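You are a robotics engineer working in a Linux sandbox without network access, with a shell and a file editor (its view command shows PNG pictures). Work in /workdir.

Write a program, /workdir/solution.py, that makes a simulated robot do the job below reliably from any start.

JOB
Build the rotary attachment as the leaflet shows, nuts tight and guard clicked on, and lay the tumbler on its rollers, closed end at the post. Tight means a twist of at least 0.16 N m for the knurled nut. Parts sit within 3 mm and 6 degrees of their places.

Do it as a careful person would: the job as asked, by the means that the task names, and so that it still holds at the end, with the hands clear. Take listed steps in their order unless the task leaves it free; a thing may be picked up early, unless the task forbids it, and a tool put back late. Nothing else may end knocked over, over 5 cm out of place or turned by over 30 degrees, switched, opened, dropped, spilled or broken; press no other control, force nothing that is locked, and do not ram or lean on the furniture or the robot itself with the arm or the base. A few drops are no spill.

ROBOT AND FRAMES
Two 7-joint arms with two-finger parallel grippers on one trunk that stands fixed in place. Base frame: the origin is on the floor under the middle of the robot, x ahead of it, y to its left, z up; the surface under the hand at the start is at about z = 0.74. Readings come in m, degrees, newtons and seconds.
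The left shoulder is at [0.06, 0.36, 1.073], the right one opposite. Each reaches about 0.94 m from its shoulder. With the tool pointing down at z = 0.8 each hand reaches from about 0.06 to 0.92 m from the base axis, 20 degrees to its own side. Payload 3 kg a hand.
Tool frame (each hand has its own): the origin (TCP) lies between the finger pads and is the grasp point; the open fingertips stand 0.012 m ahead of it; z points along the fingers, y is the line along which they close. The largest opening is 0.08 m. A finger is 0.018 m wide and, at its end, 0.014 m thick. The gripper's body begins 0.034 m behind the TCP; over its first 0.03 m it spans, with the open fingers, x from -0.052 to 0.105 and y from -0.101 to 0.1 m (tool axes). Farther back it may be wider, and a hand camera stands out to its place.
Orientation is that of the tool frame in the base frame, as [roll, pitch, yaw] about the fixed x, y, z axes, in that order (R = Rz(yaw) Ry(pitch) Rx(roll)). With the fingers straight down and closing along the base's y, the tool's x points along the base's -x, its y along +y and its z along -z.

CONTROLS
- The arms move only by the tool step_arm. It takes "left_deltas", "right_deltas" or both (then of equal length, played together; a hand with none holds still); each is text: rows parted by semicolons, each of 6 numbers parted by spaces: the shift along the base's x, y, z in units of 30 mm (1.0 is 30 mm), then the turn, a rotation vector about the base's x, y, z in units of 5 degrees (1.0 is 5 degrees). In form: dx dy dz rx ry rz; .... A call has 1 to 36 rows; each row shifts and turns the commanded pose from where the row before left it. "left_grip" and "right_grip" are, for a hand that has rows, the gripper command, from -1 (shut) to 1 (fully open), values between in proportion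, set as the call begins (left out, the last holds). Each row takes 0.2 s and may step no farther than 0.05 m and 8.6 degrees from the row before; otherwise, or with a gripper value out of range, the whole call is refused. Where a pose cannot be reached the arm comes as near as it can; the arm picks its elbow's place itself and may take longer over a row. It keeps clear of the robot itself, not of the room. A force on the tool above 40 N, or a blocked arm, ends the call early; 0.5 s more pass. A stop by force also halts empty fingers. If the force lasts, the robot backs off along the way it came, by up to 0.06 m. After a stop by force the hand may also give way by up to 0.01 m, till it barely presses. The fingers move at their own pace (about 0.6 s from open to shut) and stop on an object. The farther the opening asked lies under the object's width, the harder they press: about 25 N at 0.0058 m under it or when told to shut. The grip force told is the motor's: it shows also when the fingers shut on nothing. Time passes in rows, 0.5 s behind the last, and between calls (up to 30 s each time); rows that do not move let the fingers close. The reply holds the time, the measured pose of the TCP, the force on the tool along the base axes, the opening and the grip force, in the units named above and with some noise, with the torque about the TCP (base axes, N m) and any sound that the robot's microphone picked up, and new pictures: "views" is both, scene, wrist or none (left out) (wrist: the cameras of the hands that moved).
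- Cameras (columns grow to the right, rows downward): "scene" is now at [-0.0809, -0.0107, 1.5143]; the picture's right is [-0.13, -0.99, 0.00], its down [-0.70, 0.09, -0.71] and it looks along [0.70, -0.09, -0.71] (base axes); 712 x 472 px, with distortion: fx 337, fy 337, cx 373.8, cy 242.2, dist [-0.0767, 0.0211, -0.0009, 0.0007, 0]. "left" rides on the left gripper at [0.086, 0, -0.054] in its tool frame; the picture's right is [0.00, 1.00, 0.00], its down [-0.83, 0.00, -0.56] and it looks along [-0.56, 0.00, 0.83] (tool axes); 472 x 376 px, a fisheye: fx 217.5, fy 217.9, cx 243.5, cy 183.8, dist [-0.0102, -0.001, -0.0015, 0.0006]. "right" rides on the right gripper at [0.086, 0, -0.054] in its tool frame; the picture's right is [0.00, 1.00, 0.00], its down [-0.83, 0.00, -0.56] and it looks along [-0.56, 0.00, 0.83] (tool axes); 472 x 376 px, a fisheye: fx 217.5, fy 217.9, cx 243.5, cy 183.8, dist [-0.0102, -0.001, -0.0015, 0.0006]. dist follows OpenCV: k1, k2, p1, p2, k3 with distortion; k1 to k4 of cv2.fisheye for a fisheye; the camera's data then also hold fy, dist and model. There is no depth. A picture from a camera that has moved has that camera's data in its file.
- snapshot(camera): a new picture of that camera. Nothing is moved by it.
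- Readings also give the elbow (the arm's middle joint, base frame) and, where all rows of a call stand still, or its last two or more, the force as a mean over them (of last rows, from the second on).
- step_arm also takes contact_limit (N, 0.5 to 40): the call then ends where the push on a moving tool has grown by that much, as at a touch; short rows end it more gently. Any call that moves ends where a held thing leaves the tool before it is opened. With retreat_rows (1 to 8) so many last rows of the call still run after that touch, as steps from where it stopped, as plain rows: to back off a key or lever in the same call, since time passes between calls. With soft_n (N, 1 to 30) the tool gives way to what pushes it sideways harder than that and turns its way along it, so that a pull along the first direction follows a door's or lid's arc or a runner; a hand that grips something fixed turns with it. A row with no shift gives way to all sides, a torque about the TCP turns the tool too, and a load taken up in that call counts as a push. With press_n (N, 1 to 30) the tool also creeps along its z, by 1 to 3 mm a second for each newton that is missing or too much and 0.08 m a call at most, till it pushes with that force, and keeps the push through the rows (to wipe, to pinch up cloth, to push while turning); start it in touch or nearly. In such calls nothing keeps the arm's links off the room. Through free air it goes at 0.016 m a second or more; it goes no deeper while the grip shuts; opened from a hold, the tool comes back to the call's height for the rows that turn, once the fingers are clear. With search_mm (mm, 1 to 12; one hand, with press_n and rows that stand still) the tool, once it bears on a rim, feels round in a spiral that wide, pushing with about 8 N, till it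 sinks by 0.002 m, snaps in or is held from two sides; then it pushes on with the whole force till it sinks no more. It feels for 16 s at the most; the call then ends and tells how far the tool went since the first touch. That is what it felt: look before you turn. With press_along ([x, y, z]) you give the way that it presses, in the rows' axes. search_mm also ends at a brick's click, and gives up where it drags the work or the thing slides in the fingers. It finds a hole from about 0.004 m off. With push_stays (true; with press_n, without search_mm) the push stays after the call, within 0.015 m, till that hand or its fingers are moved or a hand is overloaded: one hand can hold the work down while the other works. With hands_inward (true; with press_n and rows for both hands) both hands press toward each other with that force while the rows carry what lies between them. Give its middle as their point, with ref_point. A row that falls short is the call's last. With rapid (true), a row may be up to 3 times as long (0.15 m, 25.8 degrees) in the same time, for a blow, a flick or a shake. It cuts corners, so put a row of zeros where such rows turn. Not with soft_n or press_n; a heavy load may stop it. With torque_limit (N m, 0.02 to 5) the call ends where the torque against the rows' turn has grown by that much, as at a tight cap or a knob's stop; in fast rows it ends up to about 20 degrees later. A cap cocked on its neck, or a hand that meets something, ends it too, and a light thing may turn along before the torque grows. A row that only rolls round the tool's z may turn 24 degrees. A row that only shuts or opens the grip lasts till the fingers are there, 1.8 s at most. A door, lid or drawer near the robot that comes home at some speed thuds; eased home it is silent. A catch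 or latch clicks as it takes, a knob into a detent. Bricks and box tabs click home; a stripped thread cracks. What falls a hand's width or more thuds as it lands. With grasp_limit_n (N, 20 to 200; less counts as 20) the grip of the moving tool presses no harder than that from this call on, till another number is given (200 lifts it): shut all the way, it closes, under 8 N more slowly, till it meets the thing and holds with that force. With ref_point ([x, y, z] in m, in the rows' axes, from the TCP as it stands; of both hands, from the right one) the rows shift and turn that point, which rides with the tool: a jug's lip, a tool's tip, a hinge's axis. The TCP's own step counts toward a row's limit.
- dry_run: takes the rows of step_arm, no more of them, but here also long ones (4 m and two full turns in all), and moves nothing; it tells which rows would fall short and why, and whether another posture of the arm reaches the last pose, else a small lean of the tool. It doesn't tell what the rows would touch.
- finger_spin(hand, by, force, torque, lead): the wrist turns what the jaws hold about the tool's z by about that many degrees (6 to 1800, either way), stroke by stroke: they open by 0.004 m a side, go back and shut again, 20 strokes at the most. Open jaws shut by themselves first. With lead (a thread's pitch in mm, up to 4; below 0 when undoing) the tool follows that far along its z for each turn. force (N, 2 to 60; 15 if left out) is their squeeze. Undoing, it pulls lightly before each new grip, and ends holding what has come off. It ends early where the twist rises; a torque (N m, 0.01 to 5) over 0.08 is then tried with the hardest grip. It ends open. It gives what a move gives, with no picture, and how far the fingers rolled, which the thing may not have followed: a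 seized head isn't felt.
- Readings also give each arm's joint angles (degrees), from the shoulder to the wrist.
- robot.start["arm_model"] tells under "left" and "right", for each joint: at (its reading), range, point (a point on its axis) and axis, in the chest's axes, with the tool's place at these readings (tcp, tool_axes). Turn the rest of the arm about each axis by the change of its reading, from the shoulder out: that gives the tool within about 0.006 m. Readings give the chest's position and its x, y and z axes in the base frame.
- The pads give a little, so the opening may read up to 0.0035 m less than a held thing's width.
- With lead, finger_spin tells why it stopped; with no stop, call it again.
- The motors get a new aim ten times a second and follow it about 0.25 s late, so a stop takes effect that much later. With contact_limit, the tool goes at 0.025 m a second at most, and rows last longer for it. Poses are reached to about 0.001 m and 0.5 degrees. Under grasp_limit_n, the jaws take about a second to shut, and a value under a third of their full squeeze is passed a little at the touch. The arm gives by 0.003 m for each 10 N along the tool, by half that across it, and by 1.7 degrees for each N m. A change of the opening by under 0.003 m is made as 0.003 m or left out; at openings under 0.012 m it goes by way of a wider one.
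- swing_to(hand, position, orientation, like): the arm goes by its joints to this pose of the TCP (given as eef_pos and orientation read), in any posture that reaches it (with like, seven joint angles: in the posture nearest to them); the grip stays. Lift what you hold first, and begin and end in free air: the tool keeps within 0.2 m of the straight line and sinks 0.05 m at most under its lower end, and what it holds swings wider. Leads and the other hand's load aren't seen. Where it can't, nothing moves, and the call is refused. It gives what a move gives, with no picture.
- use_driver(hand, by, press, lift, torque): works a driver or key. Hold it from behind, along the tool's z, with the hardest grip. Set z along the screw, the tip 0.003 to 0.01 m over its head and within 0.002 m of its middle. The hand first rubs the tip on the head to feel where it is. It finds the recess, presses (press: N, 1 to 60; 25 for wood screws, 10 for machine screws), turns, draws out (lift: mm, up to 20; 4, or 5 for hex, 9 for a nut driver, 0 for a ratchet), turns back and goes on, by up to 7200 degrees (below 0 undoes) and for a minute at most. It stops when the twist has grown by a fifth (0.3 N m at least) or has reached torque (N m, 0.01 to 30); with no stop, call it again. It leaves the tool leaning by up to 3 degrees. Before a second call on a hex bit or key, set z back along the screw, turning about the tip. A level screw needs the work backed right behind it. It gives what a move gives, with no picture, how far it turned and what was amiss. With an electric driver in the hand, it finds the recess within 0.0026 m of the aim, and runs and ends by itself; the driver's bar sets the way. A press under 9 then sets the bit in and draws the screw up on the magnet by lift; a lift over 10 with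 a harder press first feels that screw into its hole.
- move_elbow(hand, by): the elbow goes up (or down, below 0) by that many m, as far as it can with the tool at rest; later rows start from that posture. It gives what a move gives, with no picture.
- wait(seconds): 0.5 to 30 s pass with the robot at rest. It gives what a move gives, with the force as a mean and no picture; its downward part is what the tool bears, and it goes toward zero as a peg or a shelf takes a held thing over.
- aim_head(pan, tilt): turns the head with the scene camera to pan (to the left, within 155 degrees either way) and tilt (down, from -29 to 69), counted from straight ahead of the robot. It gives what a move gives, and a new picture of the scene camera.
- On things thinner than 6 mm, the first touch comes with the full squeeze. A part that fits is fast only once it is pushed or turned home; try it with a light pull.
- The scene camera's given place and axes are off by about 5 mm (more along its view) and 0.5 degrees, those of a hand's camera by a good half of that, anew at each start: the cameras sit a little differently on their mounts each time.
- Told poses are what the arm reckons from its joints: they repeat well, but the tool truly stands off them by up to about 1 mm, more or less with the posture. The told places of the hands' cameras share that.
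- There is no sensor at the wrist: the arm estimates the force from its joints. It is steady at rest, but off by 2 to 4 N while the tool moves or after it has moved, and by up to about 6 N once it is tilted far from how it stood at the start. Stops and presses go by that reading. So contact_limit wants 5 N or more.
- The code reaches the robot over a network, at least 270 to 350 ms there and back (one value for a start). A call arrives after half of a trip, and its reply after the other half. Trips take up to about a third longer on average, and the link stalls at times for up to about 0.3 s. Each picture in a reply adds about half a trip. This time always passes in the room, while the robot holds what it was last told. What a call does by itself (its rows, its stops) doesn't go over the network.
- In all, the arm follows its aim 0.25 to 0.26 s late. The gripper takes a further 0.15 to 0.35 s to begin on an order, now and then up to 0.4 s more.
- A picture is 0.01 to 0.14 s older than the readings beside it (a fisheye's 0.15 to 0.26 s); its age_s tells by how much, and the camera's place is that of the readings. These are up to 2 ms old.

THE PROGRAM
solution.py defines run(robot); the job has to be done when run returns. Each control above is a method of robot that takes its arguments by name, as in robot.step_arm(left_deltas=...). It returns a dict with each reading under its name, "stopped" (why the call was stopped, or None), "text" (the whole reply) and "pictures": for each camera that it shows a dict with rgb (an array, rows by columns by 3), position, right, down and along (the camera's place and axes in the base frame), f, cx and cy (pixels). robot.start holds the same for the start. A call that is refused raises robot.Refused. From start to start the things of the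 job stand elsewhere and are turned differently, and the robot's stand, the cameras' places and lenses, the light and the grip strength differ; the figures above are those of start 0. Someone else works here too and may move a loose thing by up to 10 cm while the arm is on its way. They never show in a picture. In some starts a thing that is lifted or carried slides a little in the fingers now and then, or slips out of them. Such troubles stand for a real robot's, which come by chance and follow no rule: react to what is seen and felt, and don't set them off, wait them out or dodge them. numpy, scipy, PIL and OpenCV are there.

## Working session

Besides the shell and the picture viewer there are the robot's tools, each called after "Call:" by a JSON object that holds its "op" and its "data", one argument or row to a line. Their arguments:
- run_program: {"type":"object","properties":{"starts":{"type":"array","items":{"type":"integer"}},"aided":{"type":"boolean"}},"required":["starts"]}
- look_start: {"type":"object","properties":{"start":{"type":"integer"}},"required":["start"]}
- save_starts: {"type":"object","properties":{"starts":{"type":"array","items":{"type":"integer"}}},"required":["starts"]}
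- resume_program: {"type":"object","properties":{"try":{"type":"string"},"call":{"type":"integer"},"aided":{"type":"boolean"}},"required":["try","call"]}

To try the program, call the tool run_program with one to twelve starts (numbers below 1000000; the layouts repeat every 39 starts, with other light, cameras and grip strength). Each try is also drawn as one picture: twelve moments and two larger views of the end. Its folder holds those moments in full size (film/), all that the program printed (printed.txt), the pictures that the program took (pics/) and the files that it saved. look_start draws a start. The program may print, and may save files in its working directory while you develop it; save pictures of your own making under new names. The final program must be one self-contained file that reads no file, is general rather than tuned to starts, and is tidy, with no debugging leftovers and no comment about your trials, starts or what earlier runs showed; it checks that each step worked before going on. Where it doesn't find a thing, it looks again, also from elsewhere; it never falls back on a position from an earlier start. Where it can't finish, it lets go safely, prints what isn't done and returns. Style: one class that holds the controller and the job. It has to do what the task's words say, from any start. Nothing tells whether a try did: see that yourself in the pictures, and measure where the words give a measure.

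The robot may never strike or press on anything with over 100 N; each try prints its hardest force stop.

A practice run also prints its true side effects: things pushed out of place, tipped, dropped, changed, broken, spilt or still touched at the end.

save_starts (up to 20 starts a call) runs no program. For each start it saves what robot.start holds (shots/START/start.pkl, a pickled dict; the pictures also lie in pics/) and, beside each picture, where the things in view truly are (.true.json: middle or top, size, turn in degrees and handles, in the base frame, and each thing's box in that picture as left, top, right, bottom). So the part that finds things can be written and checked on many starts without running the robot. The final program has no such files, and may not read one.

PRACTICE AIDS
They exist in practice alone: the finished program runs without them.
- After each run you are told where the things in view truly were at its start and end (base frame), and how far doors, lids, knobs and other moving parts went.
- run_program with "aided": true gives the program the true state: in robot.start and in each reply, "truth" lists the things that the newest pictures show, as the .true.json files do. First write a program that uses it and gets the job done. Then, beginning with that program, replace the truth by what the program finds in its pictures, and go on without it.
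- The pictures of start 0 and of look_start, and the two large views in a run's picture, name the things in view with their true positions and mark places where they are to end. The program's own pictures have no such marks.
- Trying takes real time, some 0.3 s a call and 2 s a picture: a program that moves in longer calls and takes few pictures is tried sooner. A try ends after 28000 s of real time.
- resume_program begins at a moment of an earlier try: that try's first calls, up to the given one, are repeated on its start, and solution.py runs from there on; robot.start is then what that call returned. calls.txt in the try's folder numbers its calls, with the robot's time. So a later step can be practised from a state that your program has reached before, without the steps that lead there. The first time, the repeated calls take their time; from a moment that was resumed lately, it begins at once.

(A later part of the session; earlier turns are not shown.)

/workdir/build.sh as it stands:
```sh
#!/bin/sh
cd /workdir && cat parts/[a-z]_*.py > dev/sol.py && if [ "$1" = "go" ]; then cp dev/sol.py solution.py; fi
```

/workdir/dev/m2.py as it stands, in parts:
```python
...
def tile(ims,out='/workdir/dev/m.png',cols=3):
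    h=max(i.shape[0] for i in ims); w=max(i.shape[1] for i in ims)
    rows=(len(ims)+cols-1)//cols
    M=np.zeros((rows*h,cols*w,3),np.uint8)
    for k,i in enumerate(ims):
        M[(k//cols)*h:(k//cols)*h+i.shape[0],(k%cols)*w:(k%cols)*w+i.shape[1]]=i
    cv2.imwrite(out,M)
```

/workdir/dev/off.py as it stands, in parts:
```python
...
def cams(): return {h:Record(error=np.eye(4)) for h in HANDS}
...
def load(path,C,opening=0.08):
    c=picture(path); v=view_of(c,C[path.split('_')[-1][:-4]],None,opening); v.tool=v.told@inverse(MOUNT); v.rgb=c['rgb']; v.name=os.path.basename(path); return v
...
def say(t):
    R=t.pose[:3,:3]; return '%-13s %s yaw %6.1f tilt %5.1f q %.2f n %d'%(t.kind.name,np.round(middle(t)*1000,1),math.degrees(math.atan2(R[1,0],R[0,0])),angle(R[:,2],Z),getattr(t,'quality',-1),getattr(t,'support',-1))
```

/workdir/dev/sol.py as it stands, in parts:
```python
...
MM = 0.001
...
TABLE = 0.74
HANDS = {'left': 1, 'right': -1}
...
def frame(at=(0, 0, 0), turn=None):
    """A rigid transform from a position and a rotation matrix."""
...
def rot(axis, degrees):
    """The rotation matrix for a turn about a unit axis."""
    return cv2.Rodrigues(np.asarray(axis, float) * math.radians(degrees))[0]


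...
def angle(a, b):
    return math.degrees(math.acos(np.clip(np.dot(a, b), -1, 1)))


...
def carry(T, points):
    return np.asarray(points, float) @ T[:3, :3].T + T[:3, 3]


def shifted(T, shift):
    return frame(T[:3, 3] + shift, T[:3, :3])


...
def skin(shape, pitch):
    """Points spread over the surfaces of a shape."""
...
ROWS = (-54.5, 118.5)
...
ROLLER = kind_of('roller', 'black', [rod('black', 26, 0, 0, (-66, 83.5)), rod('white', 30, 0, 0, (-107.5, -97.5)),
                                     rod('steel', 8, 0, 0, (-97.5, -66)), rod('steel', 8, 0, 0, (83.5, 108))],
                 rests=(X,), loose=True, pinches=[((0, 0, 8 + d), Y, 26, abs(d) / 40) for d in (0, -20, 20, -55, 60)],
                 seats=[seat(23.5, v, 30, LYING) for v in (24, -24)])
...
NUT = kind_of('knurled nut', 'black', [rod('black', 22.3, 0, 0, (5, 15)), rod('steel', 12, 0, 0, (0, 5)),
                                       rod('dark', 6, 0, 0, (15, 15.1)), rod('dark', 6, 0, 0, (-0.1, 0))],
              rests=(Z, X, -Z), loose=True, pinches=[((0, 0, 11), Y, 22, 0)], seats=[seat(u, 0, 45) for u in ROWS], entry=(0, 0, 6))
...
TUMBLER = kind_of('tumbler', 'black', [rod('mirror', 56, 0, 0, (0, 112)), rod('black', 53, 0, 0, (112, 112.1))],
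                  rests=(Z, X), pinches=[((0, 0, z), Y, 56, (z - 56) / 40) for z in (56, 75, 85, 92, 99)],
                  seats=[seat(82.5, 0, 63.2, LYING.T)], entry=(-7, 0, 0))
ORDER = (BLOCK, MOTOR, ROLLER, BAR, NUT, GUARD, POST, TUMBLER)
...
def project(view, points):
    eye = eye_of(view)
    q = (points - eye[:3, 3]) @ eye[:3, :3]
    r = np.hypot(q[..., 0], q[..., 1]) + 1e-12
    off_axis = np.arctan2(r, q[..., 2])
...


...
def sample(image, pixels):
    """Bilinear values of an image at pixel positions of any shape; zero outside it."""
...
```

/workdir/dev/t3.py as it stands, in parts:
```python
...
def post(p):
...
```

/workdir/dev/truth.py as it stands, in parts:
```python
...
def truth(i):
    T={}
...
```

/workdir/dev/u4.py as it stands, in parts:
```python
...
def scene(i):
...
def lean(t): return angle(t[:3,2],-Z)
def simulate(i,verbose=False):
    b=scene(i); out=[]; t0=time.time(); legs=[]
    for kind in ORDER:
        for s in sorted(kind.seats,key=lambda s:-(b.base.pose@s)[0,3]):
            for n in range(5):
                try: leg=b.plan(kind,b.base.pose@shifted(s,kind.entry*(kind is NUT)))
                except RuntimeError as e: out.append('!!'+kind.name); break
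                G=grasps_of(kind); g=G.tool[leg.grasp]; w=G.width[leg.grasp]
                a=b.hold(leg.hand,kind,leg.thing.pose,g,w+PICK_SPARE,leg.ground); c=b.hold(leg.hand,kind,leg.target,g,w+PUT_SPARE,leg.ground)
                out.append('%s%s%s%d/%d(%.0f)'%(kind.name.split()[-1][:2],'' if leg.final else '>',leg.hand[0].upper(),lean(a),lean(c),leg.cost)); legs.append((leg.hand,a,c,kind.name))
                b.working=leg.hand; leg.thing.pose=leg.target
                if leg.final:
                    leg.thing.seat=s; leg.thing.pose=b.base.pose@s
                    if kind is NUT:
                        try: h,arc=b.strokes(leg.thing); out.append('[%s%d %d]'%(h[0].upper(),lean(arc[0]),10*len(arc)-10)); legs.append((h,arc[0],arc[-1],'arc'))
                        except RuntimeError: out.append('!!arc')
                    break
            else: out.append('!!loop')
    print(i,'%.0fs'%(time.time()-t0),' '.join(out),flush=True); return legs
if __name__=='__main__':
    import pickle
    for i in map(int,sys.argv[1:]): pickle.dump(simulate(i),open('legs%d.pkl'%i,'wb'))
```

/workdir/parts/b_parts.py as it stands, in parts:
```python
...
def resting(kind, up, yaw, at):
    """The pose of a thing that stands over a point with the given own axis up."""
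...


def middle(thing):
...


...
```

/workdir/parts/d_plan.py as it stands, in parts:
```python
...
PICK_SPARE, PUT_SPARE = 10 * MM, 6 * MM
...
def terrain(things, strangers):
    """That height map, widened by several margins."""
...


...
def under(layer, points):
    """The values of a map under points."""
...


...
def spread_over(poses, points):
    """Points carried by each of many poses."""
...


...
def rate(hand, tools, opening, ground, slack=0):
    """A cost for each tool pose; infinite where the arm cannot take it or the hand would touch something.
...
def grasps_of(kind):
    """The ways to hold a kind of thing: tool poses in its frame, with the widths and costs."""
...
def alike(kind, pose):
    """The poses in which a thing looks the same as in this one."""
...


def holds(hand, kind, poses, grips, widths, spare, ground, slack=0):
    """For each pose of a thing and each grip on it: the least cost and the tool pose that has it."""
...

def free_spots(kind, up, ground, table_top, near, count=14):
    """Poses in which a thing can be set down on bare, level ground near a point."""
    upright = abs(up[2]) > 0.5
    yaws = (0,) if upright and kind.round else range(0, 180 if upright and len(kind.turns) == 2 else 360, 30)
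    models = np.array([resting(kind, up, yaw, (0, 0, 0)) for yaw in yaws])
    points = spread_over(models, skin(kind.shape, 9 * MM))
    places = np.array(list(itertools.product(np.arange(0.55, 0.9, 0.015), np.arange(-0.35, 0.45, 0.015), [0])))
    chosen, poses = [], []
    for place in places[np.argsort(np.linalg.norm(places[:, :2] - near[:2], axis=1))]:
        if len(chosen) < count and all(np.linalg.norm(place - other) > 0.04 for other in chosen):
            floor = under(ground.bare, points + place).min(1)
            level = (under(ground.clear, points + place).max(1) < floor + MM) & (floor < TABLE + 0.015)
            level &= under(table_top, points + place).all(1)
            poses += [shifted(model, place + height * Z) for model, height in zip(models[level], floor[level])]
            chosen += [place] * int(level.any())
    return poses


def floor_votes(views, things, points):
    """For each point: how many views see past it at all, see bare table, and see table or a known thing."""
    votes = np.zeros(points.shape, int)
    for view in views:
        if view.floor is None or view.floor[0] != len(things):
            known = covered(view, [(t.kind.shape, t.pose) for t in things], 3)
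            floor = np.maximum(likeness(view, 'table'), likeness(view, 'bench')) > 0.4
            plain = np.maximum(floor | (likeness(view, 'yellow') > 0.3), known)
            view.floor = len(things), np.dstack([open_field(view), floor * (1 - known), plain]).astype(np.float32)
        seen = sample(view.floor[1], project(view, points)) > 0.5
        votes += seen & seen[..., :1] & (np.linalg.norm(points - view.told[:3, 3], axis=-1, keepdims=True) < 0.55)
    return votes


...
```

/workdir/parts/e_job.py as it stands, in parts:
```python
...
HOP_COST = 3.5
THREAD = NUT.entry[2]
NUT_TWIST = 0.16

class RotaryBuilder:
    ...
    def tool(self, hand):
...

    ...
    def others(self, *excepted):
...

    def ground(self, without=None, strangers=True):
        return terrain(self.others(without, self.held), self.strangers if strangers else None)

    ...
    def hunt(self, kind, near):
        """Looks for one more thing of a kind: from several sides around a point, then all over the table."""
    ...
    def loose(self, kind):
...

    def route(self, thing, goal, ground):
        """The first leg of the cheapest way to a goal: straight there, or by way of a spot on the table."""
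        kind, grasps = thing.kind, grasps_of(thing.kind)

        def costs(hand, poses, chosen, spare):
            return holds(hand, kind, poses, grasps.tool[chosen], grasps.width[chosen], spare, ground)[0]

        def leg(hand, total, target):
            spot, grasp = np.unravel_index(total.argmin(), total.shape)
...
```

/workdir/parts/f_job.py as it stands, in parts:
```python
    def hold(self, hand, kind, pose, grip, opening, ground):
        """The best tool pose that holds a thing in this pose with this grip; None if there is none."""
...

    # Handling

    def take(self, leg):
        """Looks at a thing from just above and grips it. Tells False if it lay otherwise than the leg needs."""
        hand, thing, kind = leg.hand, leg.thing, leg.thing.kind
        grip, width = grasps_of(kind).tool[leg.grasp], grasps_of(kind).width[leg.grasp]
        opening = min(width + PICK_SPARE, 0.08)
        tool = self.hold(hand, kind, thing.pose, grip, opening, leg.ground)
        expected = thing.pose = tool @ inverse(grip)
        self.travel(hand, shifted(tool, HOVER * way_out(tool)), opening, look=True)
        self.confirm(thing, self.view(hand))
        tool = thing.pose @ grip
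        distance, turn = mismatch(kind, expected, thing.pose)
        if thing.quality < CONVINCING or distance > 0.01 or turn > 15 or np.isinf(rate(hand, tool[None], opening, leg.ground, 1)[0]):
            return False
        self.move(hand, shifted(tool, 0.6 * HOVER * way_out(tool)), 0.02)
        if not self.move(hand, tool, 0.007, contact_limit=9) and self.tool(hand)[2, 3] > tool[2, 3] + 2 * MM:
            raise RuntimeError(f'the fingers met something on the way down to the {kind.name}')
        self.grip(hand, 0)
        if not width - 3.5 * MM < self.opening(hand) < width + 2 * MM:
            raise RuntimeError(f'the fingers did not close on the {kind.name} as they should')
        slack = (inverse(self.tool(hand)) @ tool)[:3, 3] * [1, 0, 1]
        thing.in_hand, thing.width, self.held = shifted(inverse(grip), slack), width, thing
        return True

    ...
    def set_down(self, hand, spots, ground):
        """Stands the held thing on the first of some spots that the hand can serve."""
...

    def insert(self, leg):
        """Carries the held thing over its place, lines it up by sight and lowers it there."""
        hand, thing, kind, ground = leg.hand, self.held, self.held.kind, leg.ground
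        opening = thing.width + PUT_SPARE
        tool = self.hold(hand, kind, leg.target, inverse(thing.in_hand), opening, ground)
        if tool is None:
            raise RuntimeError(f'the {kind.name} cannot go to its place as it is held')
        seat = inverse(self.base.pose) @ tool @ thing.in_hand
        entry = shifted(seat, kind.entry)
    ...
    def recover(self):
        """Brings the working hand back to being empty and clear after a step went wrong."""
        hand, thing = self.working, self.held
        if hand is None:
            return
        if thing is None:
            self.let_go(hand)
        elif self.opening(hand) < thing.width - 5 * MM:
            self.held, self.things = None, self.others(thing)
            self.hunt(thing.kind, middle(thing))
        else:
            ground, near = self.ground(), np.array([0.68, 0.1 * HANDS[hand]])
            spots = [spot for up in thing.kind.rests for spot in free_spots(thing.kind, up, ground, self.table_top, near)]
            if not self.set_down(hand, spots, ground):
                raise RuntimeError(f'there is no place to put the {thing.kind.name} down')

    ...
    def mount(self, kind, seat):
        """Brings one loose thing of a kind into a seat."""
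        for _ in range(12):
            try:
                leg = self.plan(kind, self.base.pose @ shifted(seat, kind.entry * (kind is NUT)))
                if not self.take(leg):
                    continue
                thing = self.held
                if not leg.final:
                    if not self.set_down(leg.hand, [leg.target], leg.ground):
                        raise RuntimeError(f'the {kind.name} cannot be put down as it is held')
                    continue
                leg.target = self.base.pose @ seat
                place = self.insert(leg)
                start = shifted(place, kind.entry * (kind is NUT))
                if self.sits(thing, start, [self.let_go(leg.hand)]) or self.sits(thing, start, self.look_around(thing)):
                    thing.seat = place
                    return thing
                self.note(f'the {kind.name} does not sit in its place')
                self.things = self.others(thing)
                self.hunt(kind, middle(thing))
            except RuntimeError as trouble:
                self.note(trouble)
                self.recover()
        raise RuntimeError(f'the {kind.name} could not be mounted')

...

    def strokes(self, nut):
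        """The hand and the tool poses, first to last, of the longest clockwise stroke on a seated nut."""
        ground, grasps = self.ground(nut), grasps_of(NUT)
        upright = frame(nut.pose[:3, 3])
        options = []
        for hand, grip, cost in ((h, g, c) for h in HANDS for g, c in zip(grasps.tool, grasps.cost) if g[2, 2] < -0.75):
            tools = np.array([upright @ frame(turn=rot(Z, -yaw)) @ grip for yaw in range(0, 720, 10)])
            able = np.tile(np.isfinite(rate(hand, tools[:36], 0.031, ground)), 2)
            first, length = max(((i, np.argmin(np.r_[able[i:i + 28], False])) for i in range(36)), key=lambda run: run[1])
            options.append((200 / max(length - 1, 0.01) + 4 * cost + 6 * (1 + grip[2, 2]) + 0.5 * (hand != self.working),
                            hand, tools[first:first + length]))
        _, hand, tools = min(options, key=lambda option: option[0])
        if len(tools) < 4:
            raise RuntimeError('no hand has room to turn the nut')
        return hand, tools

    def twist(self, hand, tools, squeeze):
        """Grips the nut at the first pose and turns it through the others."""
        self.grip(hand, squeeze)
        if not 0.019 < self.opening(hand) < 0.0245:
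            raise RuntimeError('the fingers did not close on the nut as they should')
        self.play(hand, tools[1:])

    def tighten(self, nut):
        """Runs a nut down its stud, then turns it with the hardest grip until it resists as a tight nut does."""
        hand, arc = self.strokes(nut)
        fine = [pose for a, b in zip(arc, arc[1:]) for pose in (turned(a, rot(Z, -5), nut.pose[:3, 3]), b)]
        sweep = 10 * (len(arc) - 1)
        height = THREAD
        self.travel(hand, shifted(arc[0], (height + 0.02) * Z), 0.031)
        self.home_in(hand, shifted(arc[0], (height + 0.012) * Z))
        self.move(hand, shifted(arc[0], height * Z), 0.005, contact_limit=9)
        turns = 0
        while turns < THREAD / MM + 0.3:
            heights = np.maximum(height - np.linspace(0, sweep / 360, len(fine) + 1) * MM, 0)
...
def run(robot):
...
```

```bash
cd /workdir; python - <<'E'
p='parts/d_plan.py'; s=open(p).read()
old=s[s.index("def free_spots("):s.index("def floor_votes")]
new='''def free_spots(kind, up, ground, table_top, dislike, count=14):
    """Poses in which a thing can be set down on bare, level ground, in the least disliked places."""
    upright = abs(up[2]) > 0.5
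    yaws = (0,) if upright and kind.round else range(0, 180 if upright and len(kind.turns) == 2 else 360, 30)
    models = np.array([resting(kind, up, yaw, (0, 0, 0)) for yaw in yaws])
    points = spread_over(models, skin(kind.shape, 9 * MM))
    places = np.array(list(itertools.product(np.arange(0.53, 0.92, 0.012), np.arange(-0.4, 0.52, 0.012), [0])))
    places = places[under(table_top, places)]
    chosen, poses = [], []
    for place in places[np.argsort(dislike(places))]:
        if len(chosen) < count and all(np.linalg.norm(place - other) > 0.04 for other in chosen):
            floor = under(ground.bare, points + place).min(1)
            level = (under(ground.clear, points + place).max(1) < floor + MM) & (floor < TABLE + 0.015)
            level &= under(table_top, points + place).all(1)
            poses += [shifted(model, place + height * Z) for model, height in zip(models[level], floor[level])]
            chosen += [place] * int(level.any())
    return poses


def distance_from(point):
    """A dislike of places that grows with their distance from a point."""
    return lambda places: 3 * np.linalg.norm(places[..., :2] - point[:2], axis=-1)


def grasp_costs(hand, kind, pose, spare, ground):
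    """The cost of each grasp on a thing in a pose."""
    grasps = grasps_of(kind)
    return holds(hand, kind, [pose], grasps.tool, grasps.width, spare, ground)[0][0]


def leg_costs(hand, kind, known, spots, spare, ground):
    """The cost of each grasp at each spot, added to what it costs at the leg's other end; only the likeliest are tried."""
    grasps = grasps_of(kind)
    options = alike(kind, spots[0])[None] @ grasps.tool[:, None]
    steepness = np.where(np.abs(options[..., 2, 1]) < 0.14, options[..., 2, 2], 1).min(1)
    merit = np.where(steepness < -0.37, known + grasps.cost + 2 * steepness, np.inf)
    chosen = np.argsort(merit)[:min(24, np.isfinite(merit).sum())]
    costs = np.full((len(spots), len(known)), np.inf)
    if len(chosen):
        costs[:, chosen] = (known + grasps.cost)[chosen] + holds(hand, kind, spots, grasps.tool[chosen], grasps.width[chosen], spare, ground)[0]
    return costs


'''
s=s.replace(old,new); open(p,'w').write(s)
p='parts/e_job.py'; s=open(p).read()
old=s[s.index("    def route("):]
new='''    def cheapest(self, hand, thing, costs, targets, ground, final=False):
        """The leg with the least of these costs, which are given by target and grasp."""
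        target, grasp = np.unravel_index(costs.argmin(), costs.shape)
        grasps = grasps_of(thing.kind)
        leg = Record(cost=costs.min() + 0.3 * (self.working not in (None, hand)), hand=hand, thing=thing, ground=ground,
                     grip=grasps.tool[grasp], width=grasps.width[grasp], target=targets[target], final=final)
        leg.tools = [hold(hand, thing.kind, pose, leg.grip, leg.width + spare, ground)
                     for pose, spare in ((thing.pose, PICK_SPARE), (leg.target, PUT_SPARE))]
        return leg

    def route(self, thing, goal, ground):
        """The first leg of the cheapest way to a goal: straight there, or by way of a spot on the table."""
        kind = thing.kind
        picks = {hand: grasp_costs(hand, kind, thing.pose, PICK_SPARE, ground) for hand in HANDS}
        puts = {hand: grasp_costs(hand, kind, goal, PUT_SPARE, ground) for hand in HANDS}
        tilt = 0 if kind is ROLLER or kind is TUMBLER else angle(thing.pose[2, :3], goal[2, :3])
        extra = grasps_of(kind).cost + 2 * HOP_COST * (tilt > 12)
        legs = [self.cheapest(hand, thing, (picks[hand] + puts[hand] + extra)[None], [goal], ground, True) for hand in HANDS]
        if min(leg.cost for leg in legs) > HOP_COST + 2 and np.isfinite([*puts.values()]).any():
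            dislike = distance_from(np.array([0.68, np.clip((middle(thing)[1] + goal[1, 3]) / 2, -0.05, 0.15)]))
            for up in kind.rests[:1 + (tilt > 100)]:
                if spots := free_spots(kind, up, ground, self.table_top, dislike):
                    onward = np.min([leg_costs(hand, kind, puts[hand], spots, PICK_SPARE, ground).min(1) for hand in HANDS], 0)
                    onward = np.minimum(onward, 25 + 10 * (up is not kind.rests[0])) + dislike(np.array(spots)[:, :3, 3]) + HOP_COST
                    legs += [self.cheapest(hand, thing, leg_costs(hand, kind, picks[hand], spots, PUT_SPARE, ground) + onward[:, None],
                                           spots, ground) for hand in HANDS]
        return min(legs, key=lambda leg: leg.cost)

    def aside(self, thing, busy):
        """A leg that takes a thing away from some busy points, and from where work is still to be done."""
        ground, kind = self.ground(thing), thing.kind
        work = [middle(other) for other in self.others(thing) if other.kind.seats and other.seat is None]
        work = np.array(work + [carry(self.base.pose, (u * MM, 0, 0)) for u in ROWS * 2 + (-113,)] + list(busy) * 3)

        def dislike(places):
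            crowding = np.maximum(0, 1 - np.linalg.norm(places[:, None, :2] - work[:, :2], axis=2) / 0.18) ** 2
            return 15 * crowding.sum(1) + distance_from(middle(thing))(places) + 15 * np.maximum(0, places[:, 0] - 0.78)

        spots = free_spots(kind, kind.rests[0], ground, self.table_top, dislike, 24)
        legs = [self.cheapest(hand, thing, dislike(np.array(spots)[:, :3, 3])[:, None]
                              + leg_costs(hand, kind, grasp_costs(hand, kind, thing.pose, PICK_SPARE, ground), spots, PUT_SPARE, ground),
                              spots, ground) for hand in HANDS if spots]
        return min(legs, key=lambda leg: leg.cost, default=Record(cost=np.inf))

    def clear_plan(self, solve, kind):
        """What solve(ground maker) plans, unless a tall loose part should make way first: then the leg that moves it."""
        best = solve(self.ground)
        if best.cost > HOP_COST + 3:
            tall = [thing for thing in self.things if thing.kind.seats and thing.kind is not kind and thing.seat is None
                    and carry(thing.pose, thing.kind.skin)[:, 2].max() > TABLE + 0.03]
            free = solve(lambda *without: self.ground(*without, *tall))
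            if free.cost + HOP_COST + 2 < best.cost:
                for thing in sorted(tall, key=lambda t: -middle(t)[2]):
                    if np.isinf(rate(free.hand, np.array(free.tools), free.width + PUT_SPARE, terrain([thing], None))).any():
                        leg = self.aside(thing, [tool[:3, 3] for tool in (free.tools[0], free.tools[-1])])
                        if np.isfinite(leg.cost):
                            return leg
        if best.cost > 25:
            best = min(best, solve(lambda *without: self.ground(*without, strangers=False)), key=lambda plan: plan.cost)
        if np.isinf(best.cost):
            raise RuntimeError(f'no hand has room for the {kind.name}')
        return best

    def plan(self, kind, goal):
        """The next leg toward having one of the loose things of a kind at a goal."""
        def solve(ground):
            best = Record(cost=np.inf)
            for thing in sorted(self.loose(kind), key=lambda t: np.linalg.norm(middle(t) - goal[:3, 3])):
                if best.cost > HOP_COST + 2:
                    best = min(best, self.route(thing, goal, ground(thing)), key=lambda leg: leg.cost)
            return best

        if not self.loose(kind):
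            self.hunt(kind, self.base.pose[:3, 3])
        return self.clear_plan(solve, kind)

    def stroke(self, nut, ground):
        """The longest clockwise stroke on a seated nut: a hand and its tool poses, ten degrees apart."""
        grasps, options = grasps_of(NUT), []
        for hand, (grip, cost) in itertools.product(HANDS, zip(grasps.tool, grasps.cost)):
            if grip[2, 2] < -0.75:
                tools = np.array([frame(nut.pose[:3, 3], rot(Z, -yaw)) @ grip for yaw in range(0, 720, 10)])
                able = np.tile(np.isfinite(rate(hand, tools[:36], NUT_OPEN, ground)), 2)
                first, count = max(((i, np.argmin(np.r_[able[i:i + 28], False])) for i in range(36)), key=lambda run: run[1])
                cost += (70 / (count - 1) if count > 3 else np.inf) + 6 * (1 + grip[2, 2]) + 0.3 * (hand != self.working)
                options.append(Record(cost=cost, hand=hand, tools=tools[first:first + count], width=0.022, thing=nut))
        return min(options, key=lambda option: option.cost)

'''
s=s.replace(old,new)
s=s.replace('''    def ground(self, without=None, strangers=True):
        return terrain(self.others(without, self.held),''','''    def ground(self, *without, strangers=True):
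        return terrain(self.others(self.held, *without),''')
s=s.replace("NUT_TWIST = 0.16","NUT_OPEN, NUT_SOFT = 31 * MM, 19.5 * MM\nNUT_TWIST = 0.16")
open(p,'w').write(s)
p='parts/f_job.py'; s=open(p).read()
old=s[:s.index("    # Handling")]
s=s.replace(old,'')
old=s[s.index("    def strokes("):s.index("    def twist(")]
s=s.replace(old,'').replace("self.hold(","hold(")
s=s.replace("grip, width = grasps_of(kind).tool[leg.grasp], grasps_of(kind).width[leg.grasp]","grip, width, tool = leg.grip, leg.width, leg.tools[0]")
s=s.replace("        tool = hold(hand, kind, thing.pose, grip, opening, leg.ground)\n","")
s=s.replace('''        hand, arc = self.strokes(nut)
''','''        while (stroke := self.clear_plan(lambda ground: self.stroke(nut, ground(nut)), NUT)).thing is not nut:
            self.shift(stroke)
        hand, arc = stroke.hand, stroke.tools
''').replace("0.031","NUT_OPEN").replace("0.0195","NUT_SOFT")
s=s.replace('''                if not self.take(leg):
                    continue
                thing = self.held
                if not leg.final:
                    if not self.set_down(leg.hand, [leg.target], leg.ground):
                        raise RuntimeError(f'the {kind.name} cannot be put down as it is held')
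                    continue
''','''                if not leg.final:
                    self.shift(leg)
                    continue
                if not self.take(leg):
                    continue
                thing = self.held
''')
s=s.replace('''    def insert(self, leg):''','''    def shift(self, leg):
        """Moves a thing to a spot on the table."""
        if self.take(leg) and not self.set_down(leg.hand, [leg.target], leg.ground):
            raise RuntimeError(f'the {leg.thing.kind.name} cannot be put down as it is held')

    def insert(self, leg):''')
s=s.replace("ground, near = self.ground(), np.array([0.68, 0.1 * HANDS[hand]])","ground, near = self.ground(), distance_from(np.array([0.68, 0.1 * HANDS[hand]]))")
open(p,'w').write(s)
p='parts/d_plan.py'; s=open(p).read()
s=s.replace('''def free_spots(''','''def hold(hand, kind, pose, grip, opening, ground):
    """The best tool pose that holds a thing in this pose with this grip; None if there is none."""
    for slack in (0, 1):
        costs, tools = holds(hand, kind, [pose], grip[None], np.array([opening]), 0, ground, slack)
        if np.isfinite(costs[0, 0]):
            return tools[0, 0]
    return None


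def free_spots(''')
open(p,'w').write(s)
p='dev/u4.py'; s=open(p).read()
old=s[s.index("def simulate"):s.index("if __name__")]
new='''def simulate(i,verbose=False):
    b=scene(i); out=[]; t0=time.time(); legs=[]
    def do(leg):
        a,c=leg.tools; k=leg.thing.kind
        out.append('%s%s%s%d/%d(%.0f)'%(k.name.split()[-1][:2],'' if leg.final else '>',leg.hand[0].upper(),lean(a),lean(c),leg.cost)); legs.append((leg.hand,a,c,k.name))
        b.working=leg.hand; leg.thing.pose=leg.target
        if verbose and not leg.final: print(say(leg.thing))
    for kind in ORDER:
        for s in sorted(kind.seats,key=lambda s:(s[0,3]>0,-(b.base.pose@s)[0,3])):
            for n in range(4):
                try: leg=b.plan(kind,b.base.pose@shifted(s,kind.entry*(kind is NUT)))
                except RuntimeError as e: out.append('!!'+kind.name); break
                do(leg)
                if leg.final:
                    nut=leg.thing; nut.seat=s; nut.pose=b.base.pose@s
                    for m in range(3*(kind is NUT)):
                        try: st=b.clear_plan(lambda g: b.stroke(nut,g(nut)),NUT)
                        except RuntimeError: out.append('!!arc'); break
                        if st.thing is nut:
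                            out.append('[%s%d %d]'%(st.hand[0].upper(),lean(st.tools[0]),10*len(st.tools)-10)); legs.append((st.hand,st.tools[0],st.tools[-1],'arc')); break
                        do(st)
                    break
            else: out.append('!!loop')
    print(i,'%.0fs'%(time.time()-t0),' '.join(out),flush=True); return legs
'''
s=s.replace(old,new); open(p,'w').write(s)
E
./build.sh; cd dev; export OMP_NUM_THREADS=1; (python u4.py $(seq 0 19) > o1.txt 2>&1 &  python u4.py $(seq 20 38) > o2.txt 2>&1; wait); cat o1.txt o2.txt
```

```text
0 10s blL7/7(2) blL7/7(1) bl>L0/0(5) blR0/0(2) tu>R7/7(2) bl>L7/7(6) blR7/7(1) moL0/0(0) roR0/4(2) roR0/4(2) baR7/7(2) baR0/0(1) nuR7/7(1) [R0 270] nuR37/52(13) [R0 270] guR7/7(2) poR0/0(0) tuR67/23(9)
1 8s blL0/0(1) blL7/7(1) tu>R22/22(5) blL14/14(4) bl>L7/7(6) blL7/7(1) moL0/0(0) roL15/15(2) roL15/14(7) baL0/0(3) baL14/14(2) nuL3/7(1) [L0 270] nuL14/14(1) [L14 140] guL7/7(2) poL7/7(0) tu>R22/22(12) tuL59/30(6)
2 10s blL15/14(2) blL7/7(1) bl>L0/0(6) blR14/14(3) blL15/14(2) moL7/7(1) roR22/23(10) roR7/9(3) baL7/7(2) baR7/7(2) nuL7/7(1) [L0 270] po>L0/0(1) nu>L3/45(9) nuR7/7(1) [R0 270] guL29/29(4) poR7/7(1) tuL59/30(7)
3 11s blL14/14(2) blL7/7(1) !!bearing block blL29/29(4) mo>L52/52(15) moL0/0(0) ro>R0/0(13) roR14/15(7) roR7/9(2) baL7/7(2) tu>R7/7(2) baR30/29(6) nuL7/7(1) [L0 270] nuR7/7(1) [R0 270] guR22/22(3) poR7/7(0) tuL52/37(7)
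4 6s blL7/7(2) blL7/7(1) tu>L14/14(4) blL14/15(3) blL7/7(1) moL22/22(1) ro>R7/7(7) roL9/9(3) roR7/9(4) baL0/0(2) baL14/15(2) nuL22/22(3) [L0 270] nuL14/15(1) [R7 160] guL7/7(2) poL7/7(0) tuL59/30(6)
5 7s blL7/7(1) blL7/7(1) tu>R14/14(3) blL7/7(2) blL0/0(1) moL0/0(0) roL7/7(3) roR7/9(3) !!keeper bar !!keeper bar nuL0/0(1) [L0 270] nuL0/0(1) [L0 270] guL0/0(1) poL0/0(0) tu>R14/14(11) tuL52/37(6)
6 9s blL0/0(1) blL7/7(1) tu>L14/14(6) blL22/22(4) blL14/14(1) !!motor roL23/23(5) ro>R0/0(7) roL4/0(4) baL0/0(2) baL14/14(2) nuL0/0(1) [L0 270] po>L0/0(1) nu>L3/45(8) nuL14/14(1) [L22 130] guL0/0(2) poL7/7(1) tuL59/30(6)
7 12s blL7/7(2) blL7/7(1) tu>R14/14(6) blL29/29(6) blL37/37(6) moL0/0(0) roL23/23(6) ro>R7/7(7) roL0/4(2) baL0/0(2) baL22/22(3) nuL0/0(1) [L0 270] po>L0/0(1) nu>L5/22(10) nuR14/15(2) [R22 110] guL0/0(2) poL14/14(1) tu>R22/22(12) tuL52/37(6)
8 9s blL14/14(3) blL7/7(1) tu>R22/22(7) blL7/7(2) !!bearing block moL0/0(0) roL23/22(3) roL15/14(7) baL0/0(2) baL7/7(2) nuL0/0(1) [L0 270] nu>L17/22(7) nuL7/7(1) [L0 270] guL0/0(2) poL0/0(0) tu>R29/29(13) tuL59/30(6)
9 8s blL15/14(3) blL7/7(1) tu>R7/7(3) blL22/22(5) blL7/7(1) moL0/0(0) roR0/0(1) roR0/4(2) baL0/0(2) baR0/0(1) nuL0/0(1) [L0 270] po>L0/0(1) nuR0/0(2) [R0 270] guR7/7(2) poR0/0(0) tu>R7/7(11) tuL52/37(6)
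10 6s blL7/7(1) blL7/7(1) blL7/7(4) tu>L0/0(2) blL14/14(3) moL0/0(0) roL7/7(1) roL15/15(3) !!keeper bar !!keeper bar nuL7/7(2) [L0 270] nuL0/0(1) [L0 270] guL0/0(1) poL0/0(0) tuL59/30(6)
11 10s blL0/0(1) blL7/7(1) tu>R14/14(3) blL7/7(2) bl>L0/0(6) blL0/0(1) moL0/0(0) roL7/9(2) roL9/9(3) !!keeper bar !!keeper bar nuL7/7(1) [L0 270] nu>L6/22(7) nuL0/0(0) [L0 270] guL0/0(1) poL0/0(0) tu>R7/7(11) tuL59/30(6)
12 4s blL7/7(2) blL7/7(1) blL29/30(5) blL7/7(1) moL22/22(2) roL23/23(5) roR15/15(7) baL0/0(3) baL14/15(2) nuL0/0(1) [L0 270] nuL7/7(1) [L0 110] guL7/7(2) poL7/7(0) tuL52/37(6)
13 4s blL0/0(1) blL7/7(1) blL7/7(2) blL7/7(1) moL14/15(2) roR0/5(2) roR0/5(2) baL0/0(2) baL29/30(6) nuL0/0(1) [L0 270] nuR7/7(1) [R7 120] guL0/0(2) poL0/0(0) tuL52/37(7)
14 5s blL0/0(1) blL7/7(1) tu>L29/29(5) blL14/14(3) blL7/7(1) moL7/7(2) roL14/15(4) roL15/14(7) baL0/0(3) baL30/29(6) nuL15/14(1) [L0 270] nuL7/7(1) [L7 150] guL0/0(2) poL7/7(0) tuL59/30(6)
15 7s blL14/14(3) blL22/22(2) !!bearing block tu>R14/14(6) blL22/22(2) moL7/7(0) roR14/15(3) roR0/4(2) baL7/7(2) baR30/29(6) nuL7/7(2) [L0 270] nuR0/0(1) [R0 270] guR22/22(3) poR7/7(0) tu>R22/22(12) tuL59/30(7)
16 12s blL22/22(4) blL7/7(1) !!bearing block blL30/29(3) moL29/29(4) gu>L7/7(1) ro>R0/0(10) roL9/9(5) roR22/23(5) baL7/7(2) po>L0/0(1) ba>L0/0(16) tu>R15/14(3) baR14/14(2) nuL0/0(3) [L0 270] nuR14/15(2) [R22 130] guL0/0(2) poL22/22(1) tu>R7/7(11) tuL52/37(6)
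17 7s blL15/15(3) blL7/7(1) !!bearing block blL29/30(3) moL0/0(0) roR0/5(2) roR7/9(2) baR7/7(2) tu>R0/0(1) baR0/0(1) nuR14/15(4) [R0 270] nu>R1/22(7) nuR0/0(1) [R0 270] guR7/7(2) poR0/0(0) tuR67/23(10)
18 5s blL0/0(1) blL7/7(1) bl>L0/0(5) blR7/7(1) tu>R7/7(3) blL22/22(3) moL0/0(0) roR0/0(1) roR7/9(2) baR0/0(2) baR0/0(1) nuR0/0(1) [R0 270] nuR3/7(1) [R0 270] guR0/0(2) poR0/0(0) tuR67/23(7)
19 7s blL7/7(1) blL22/22(2) tu>R7/7(3) blL0/0(2) bl>L22/22(7) blL7/7(1) moL0/0(0) roL14/15(2) roR7/9(4) baL0/0(2) baL0/0(1) nuL0/0(1) [L0 270] nuL0/0(1) [L0 270] guL0/0(2) poL0/0(0) tu>R7/7(11) tuL59/30(6)
20 12s blL7/7(1) blL7/7(1) tu>R7/7(3) blL0/0(1) blL7/7(1) mo>L29/29(6) moL0/0(0) roL0/0(1) roL14/15(4) baL0/0(3) baL0/0(1) nuL0/0(1) [L0 270] nu>L16/7(5) nuL0/0(0) [L0 270] guL0/0(2) poL0/0(0) tu>R7/7(11) tuL52/37(6)
21 7s blL7/7(1) blL7/7(1) tu>R7/7(3) blL15/14(3) blL7/7(1) mo>L22/22(6) moL0/0(0) roL23/23(4) roR7/9(3) baL0/0(2) baL7/7(2) nuL0/0(1) [L0 270] nuL3/7(1) [L0 270] guL0/0(2) poL0/0(0) tu>R7/7(11) tuL52/37(6)
22 6s blL14/14(2) blL7/7(1) tu>R7/7(3) blR0/0(1) blL22/22(2) moL0/0(0) roR0/4(1) roR0/4(2) baR7/7(3) baR0/0(1) nuR7/7(1) [R0 270] nuR37/52(13) [R0 270] guR7/7(2) poR0/0(0) tuR67/23(10)
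23 9s blL0/0(1) blL7/7(1) bl>L0/0(5) blR0/0(1) bl>L0/0(7) blR7/7(3) moL0/0(0) tu>R7/7(3) roR7/9(3) roR0/4(2) !!keeper bar !!keeper bar nuL7/7(2) [L0 270] nuR0/0(2) [R0 270] guR7/7(1) poR0/0(0) tu>R7/7(11) tuL52/37(6)
24 6s blL7/7(1) blL7/7(1) tu>R7/7(3) blL14/14(3) blL7/7(1) moL0/0(0) roR14/15(2) roR0/4(2) baL0/0(2) baL7/7(2) nuL7/7(2) [L0 270] nuL7/7(1) [L0 270] guL0/0(2) poL0/0(0) tu>R7/7(11) tuL52/37(6)
25 9s blL7/7(2) blL37/37(4) tu>R14/14(5) blL22/22(5) blL37/37(4) moL0/0(0) roL23/23(5) roR14/15(7) baL0/0(2) baL22/22(3) nuL0/0(1) [L0 270] po>L0/0(1) nuL14/14(2) [R29 130] guL0/0(2) poL14/14(1) tu>R22/22(12) tuL52/37(6)
26 5s blL0/0(1) blL7/7(1) blR7/7(2) blL0/0(2) moL7/7(0) roR23/23(5) roR7/9(2) baL0/0(2) baR0/0(2) nuL8/7(2) [L0 270] nu>L10/14(9) nuR0/0(1) [R7 120] guL7/7(2) poL7/7(0) tuL59/30(6)
27 7s blL22/22(4) blL7/7(3) tu>R14/14(6) blR14/15(3) blL29/30(5) mo>L30/29(11) moL7/7(2) roR14/15(4) roR0/5(2) baL14/15(3) baR0/0(1) nuL14/15(2) [L22 130] nuR0/0(1) [R0 270] guR14/15(2) poR7/7(0) tu>R22/22(14) tuL52/37(8)
28 10s blL7/7(2) blL7/7(1) bl>L0/0(7) blR14/15(4) tu>L22/22(6) blL22/22(2) tu>L0/0(1) moL0/0(1) ro>R0/4(16) roL23/23(9) roR7/9(4) baL7/7(2) baR14/15(3) nuL14/15(2) [L0 270] nuR14/15(2) [R22 140] guL0/0(2) poR14/15(1) tuL52/37(6)
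29 7s blL0/0(1) blL7/7(1) !!bearing block blL37/37(5) moL0/0(0) roR0/4(1) roR0/4(2) baL0/0(2) tu>R0/0(2) baR7/7(2) nuL0/0(2) [L0 270] nuR7/7(1) [R0 270] guR7/7(2) poR0/0(0) tu>R0/0(11) tuL52/37(6)
30 6s blL7/7(1) blL7/7(1) tu>R14/14(3) blL15/14(3) blL7/7(1) moL0/0(0) roL15/14(2) roR0/4(2) baL0/0(2) baL0/0(1) nuL7/7(1) [L0 270] nuL0/0(1) [L0 270] guL0/0(2) poL0/0(0) tu>R14/14(11) tuL52/37(6)
31 5s blL7/7(2) blL7/7(1) blR0/0(1) blL22/22(2) moL0/0(0) roR0/4(1) roR0/4(2) !!keeper bar !!keeper bar nuL0/0(1) [L0 270] nuR7/7(1) [R0 270] guR7/7(1) poR0/0(0) tuL52/37(6)
32 6s blL7/7(3) blL0/0(1) !!bearing block blL22/22(2) moL0/0(0) roR15/15(4) roR0/4(2) baL7/7(2) baR37/37(6) nuL7/7(1) [L0 270] nuR7/7(1) [R7 120] guR14/14(2) poR7/7(0) tu>R7/7(11) tuL52/37(6)
33 6s blL7/7(1) blL7/7(1) tu>R7/7(3) blL0/0(1) blL7/7(1) moL22/22(1) roL0/0(1) roL9/9(3) baL0/0(2) baL0/0(1) nuL7/7(1) [L0 270] nuL7/7(1) [L0 270] guL7/7(2) poL0/0(0) tu>R7/7(11) tuL52/37(6)
34 11s blL14/14(3) blL7/7(1) tu>R14/14(12) blL29/29(6) blL22/22(2) moL22/22(3) tu>L0/0(2) gu>L0/0(2) ro>R0/0(10) roL15/15(6) ro>R0/0(6) roL0/4(2) baL7/7(2) baL22/22(3) nuL7/7(1) [L0 270] nuL22/22(3) [R29 90] guL0/0(2) poL14/14(1) tuL59/30(6)
35 6s blL7/7(2) blL7/7(1) !!bearing block blL22/22(2) moL7/7(0) roR15/15(4) roR0/4(2) baL7/7(2) baL45/45(6) nuL7/7(2) [L0 270] nuR7/7(1) [R7 110] guR15/14(2) poR7/7(0) tu>R0/0(10) tuL52/37(6)
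36 6s blL7/7(2) blL7/7(1) tu>R7/7(3) blR7/7(1) blL14/15(3) moL0/0(0) roR0/0(1) roR0/5(2) baR7/7(2) baR0/0(1) nuL0/0(1) [L0 270] !!knurled nut guR7/7(2) poR0/0(0) tuR67/23(10)
37 12s blL22/22(4) blL29/29(5) !!bearing block tu>R0/0(5) bl>L0/0(6) blR14/14(2) moL15/14(3) !!roller tu>L7/7(3) ro>R0/4(11) roL9/9(6) baL15/14(3) baR29/29(5) nuL14/14(2) [L29 120] nuR22/22(2) [R29 110] guL7/7(4) poR22/22(2) !!tumbler
38 4s blL0/0(1) blL7/7(1) blL14/14(3) blL7/7(1) mo>L37/37(10) moL0/0(0) roR14/15(2) roR0/4(2) baL0/0(2) baL30/29(6) nuL3/7(2) [L0 270] nuL15/14(2) [R0 270] guL0/0(2) poL7/7(0) tuL52/37(6)
```

```bash
cd /workdir/dev; python - <<'E'
from u4 import *
ims=[]
for i in (5,10,11,23,31,36):
    T=truth(i); post=[t for t in T if t['name']=='stop post'][0]['centre']
    print(i,[(t['name'][-3:],np.round((np.array(t['centre'])-[post[0],post[1]+.105,.74])*1000),t['yaw'],t['tilt']) for t in T if t['name'] in('keeper bar','knurled nut')])
    best=None
    for c in ('left','right'):
        v=load('../shots/%d/pics/000_%s.png'%(i,c),cams()); p=np.array([post[0],post[1]+.13,.75]); d=np.linalg.norm(v.told[:3,3]-p)
        if best is None or d<best[0]: best=d,v,p
    _,v,p=best
    g=np.stack(np.meshgrid(-np.arange(-90,90,.5)*MM,-np.arange(-150,150,.5)*MM,[0],indexing='ij'),-1)[:,:,0]+p
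    ims.append(sample(np.ascontiguousarray(v.rgb[:,:,::-1]),project(v,g)))
tile(ims,cols=3)
E
```

```text
5 [('bar', array([-3., 91., 18.]), -89.0, 0), ('bar', array([ 0., 55., 18.]), -90.0, 0), ('nut', array([ -6., -25.,  12.]), 95.0, 0), ('nut', array([-64., -42.,   7.]), 36.0, 0)]
10 [('bar', array([  0., 105.,  18.]), -90.0, 0), ('bar', array([ 0., 70., 18.]), -94.0, 0), ('nut', array([ 11., -46.,  12.]), -14.0, 0), ('nut', array([-36.,   3.,  12.]), 68.0, 0)]
11 [('bar', array([ 0., 90., 18.]), -86.0, 0), ('bar', array([ 0., 55., 18.]), -90.0, 0), ('nut', array([53., -6., 10.]), 115.0, 25), ('nut', array([-72.,  -5.,   7.]), -80.0, 0)]
23 [('bar', array([  0., 105.,  18.]), -90.0, 0), ('bar', array([-2., 71., 18.]), -91.0, 0), ('nut', array([-57.,  -1.,   7.]), -96.0, 0), ('nut', array([   5., -173.,    7.]), 82.0, 0)]
31 [('bar', array([ 2., 92., 18.]), -89.0, 0), ('bar', array([ 0., 55., 18.]), -90.0, 0), ('nut', array([-69.,  39.,   7.]), -85.0, 0), ('nut', array([14., 15., 12.]), 23.0, 0)]
36 [('bar', array([  0., 105.,  18.]), -90.0, 0), ('bar', array([ 0., 55., 18.]), -90.0, 0), ('nut', array([ 63., -20.,  11.]), 88.0, 90), ('nut', array([-39.,  10.,  12.]), -85.0, 0)]
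```

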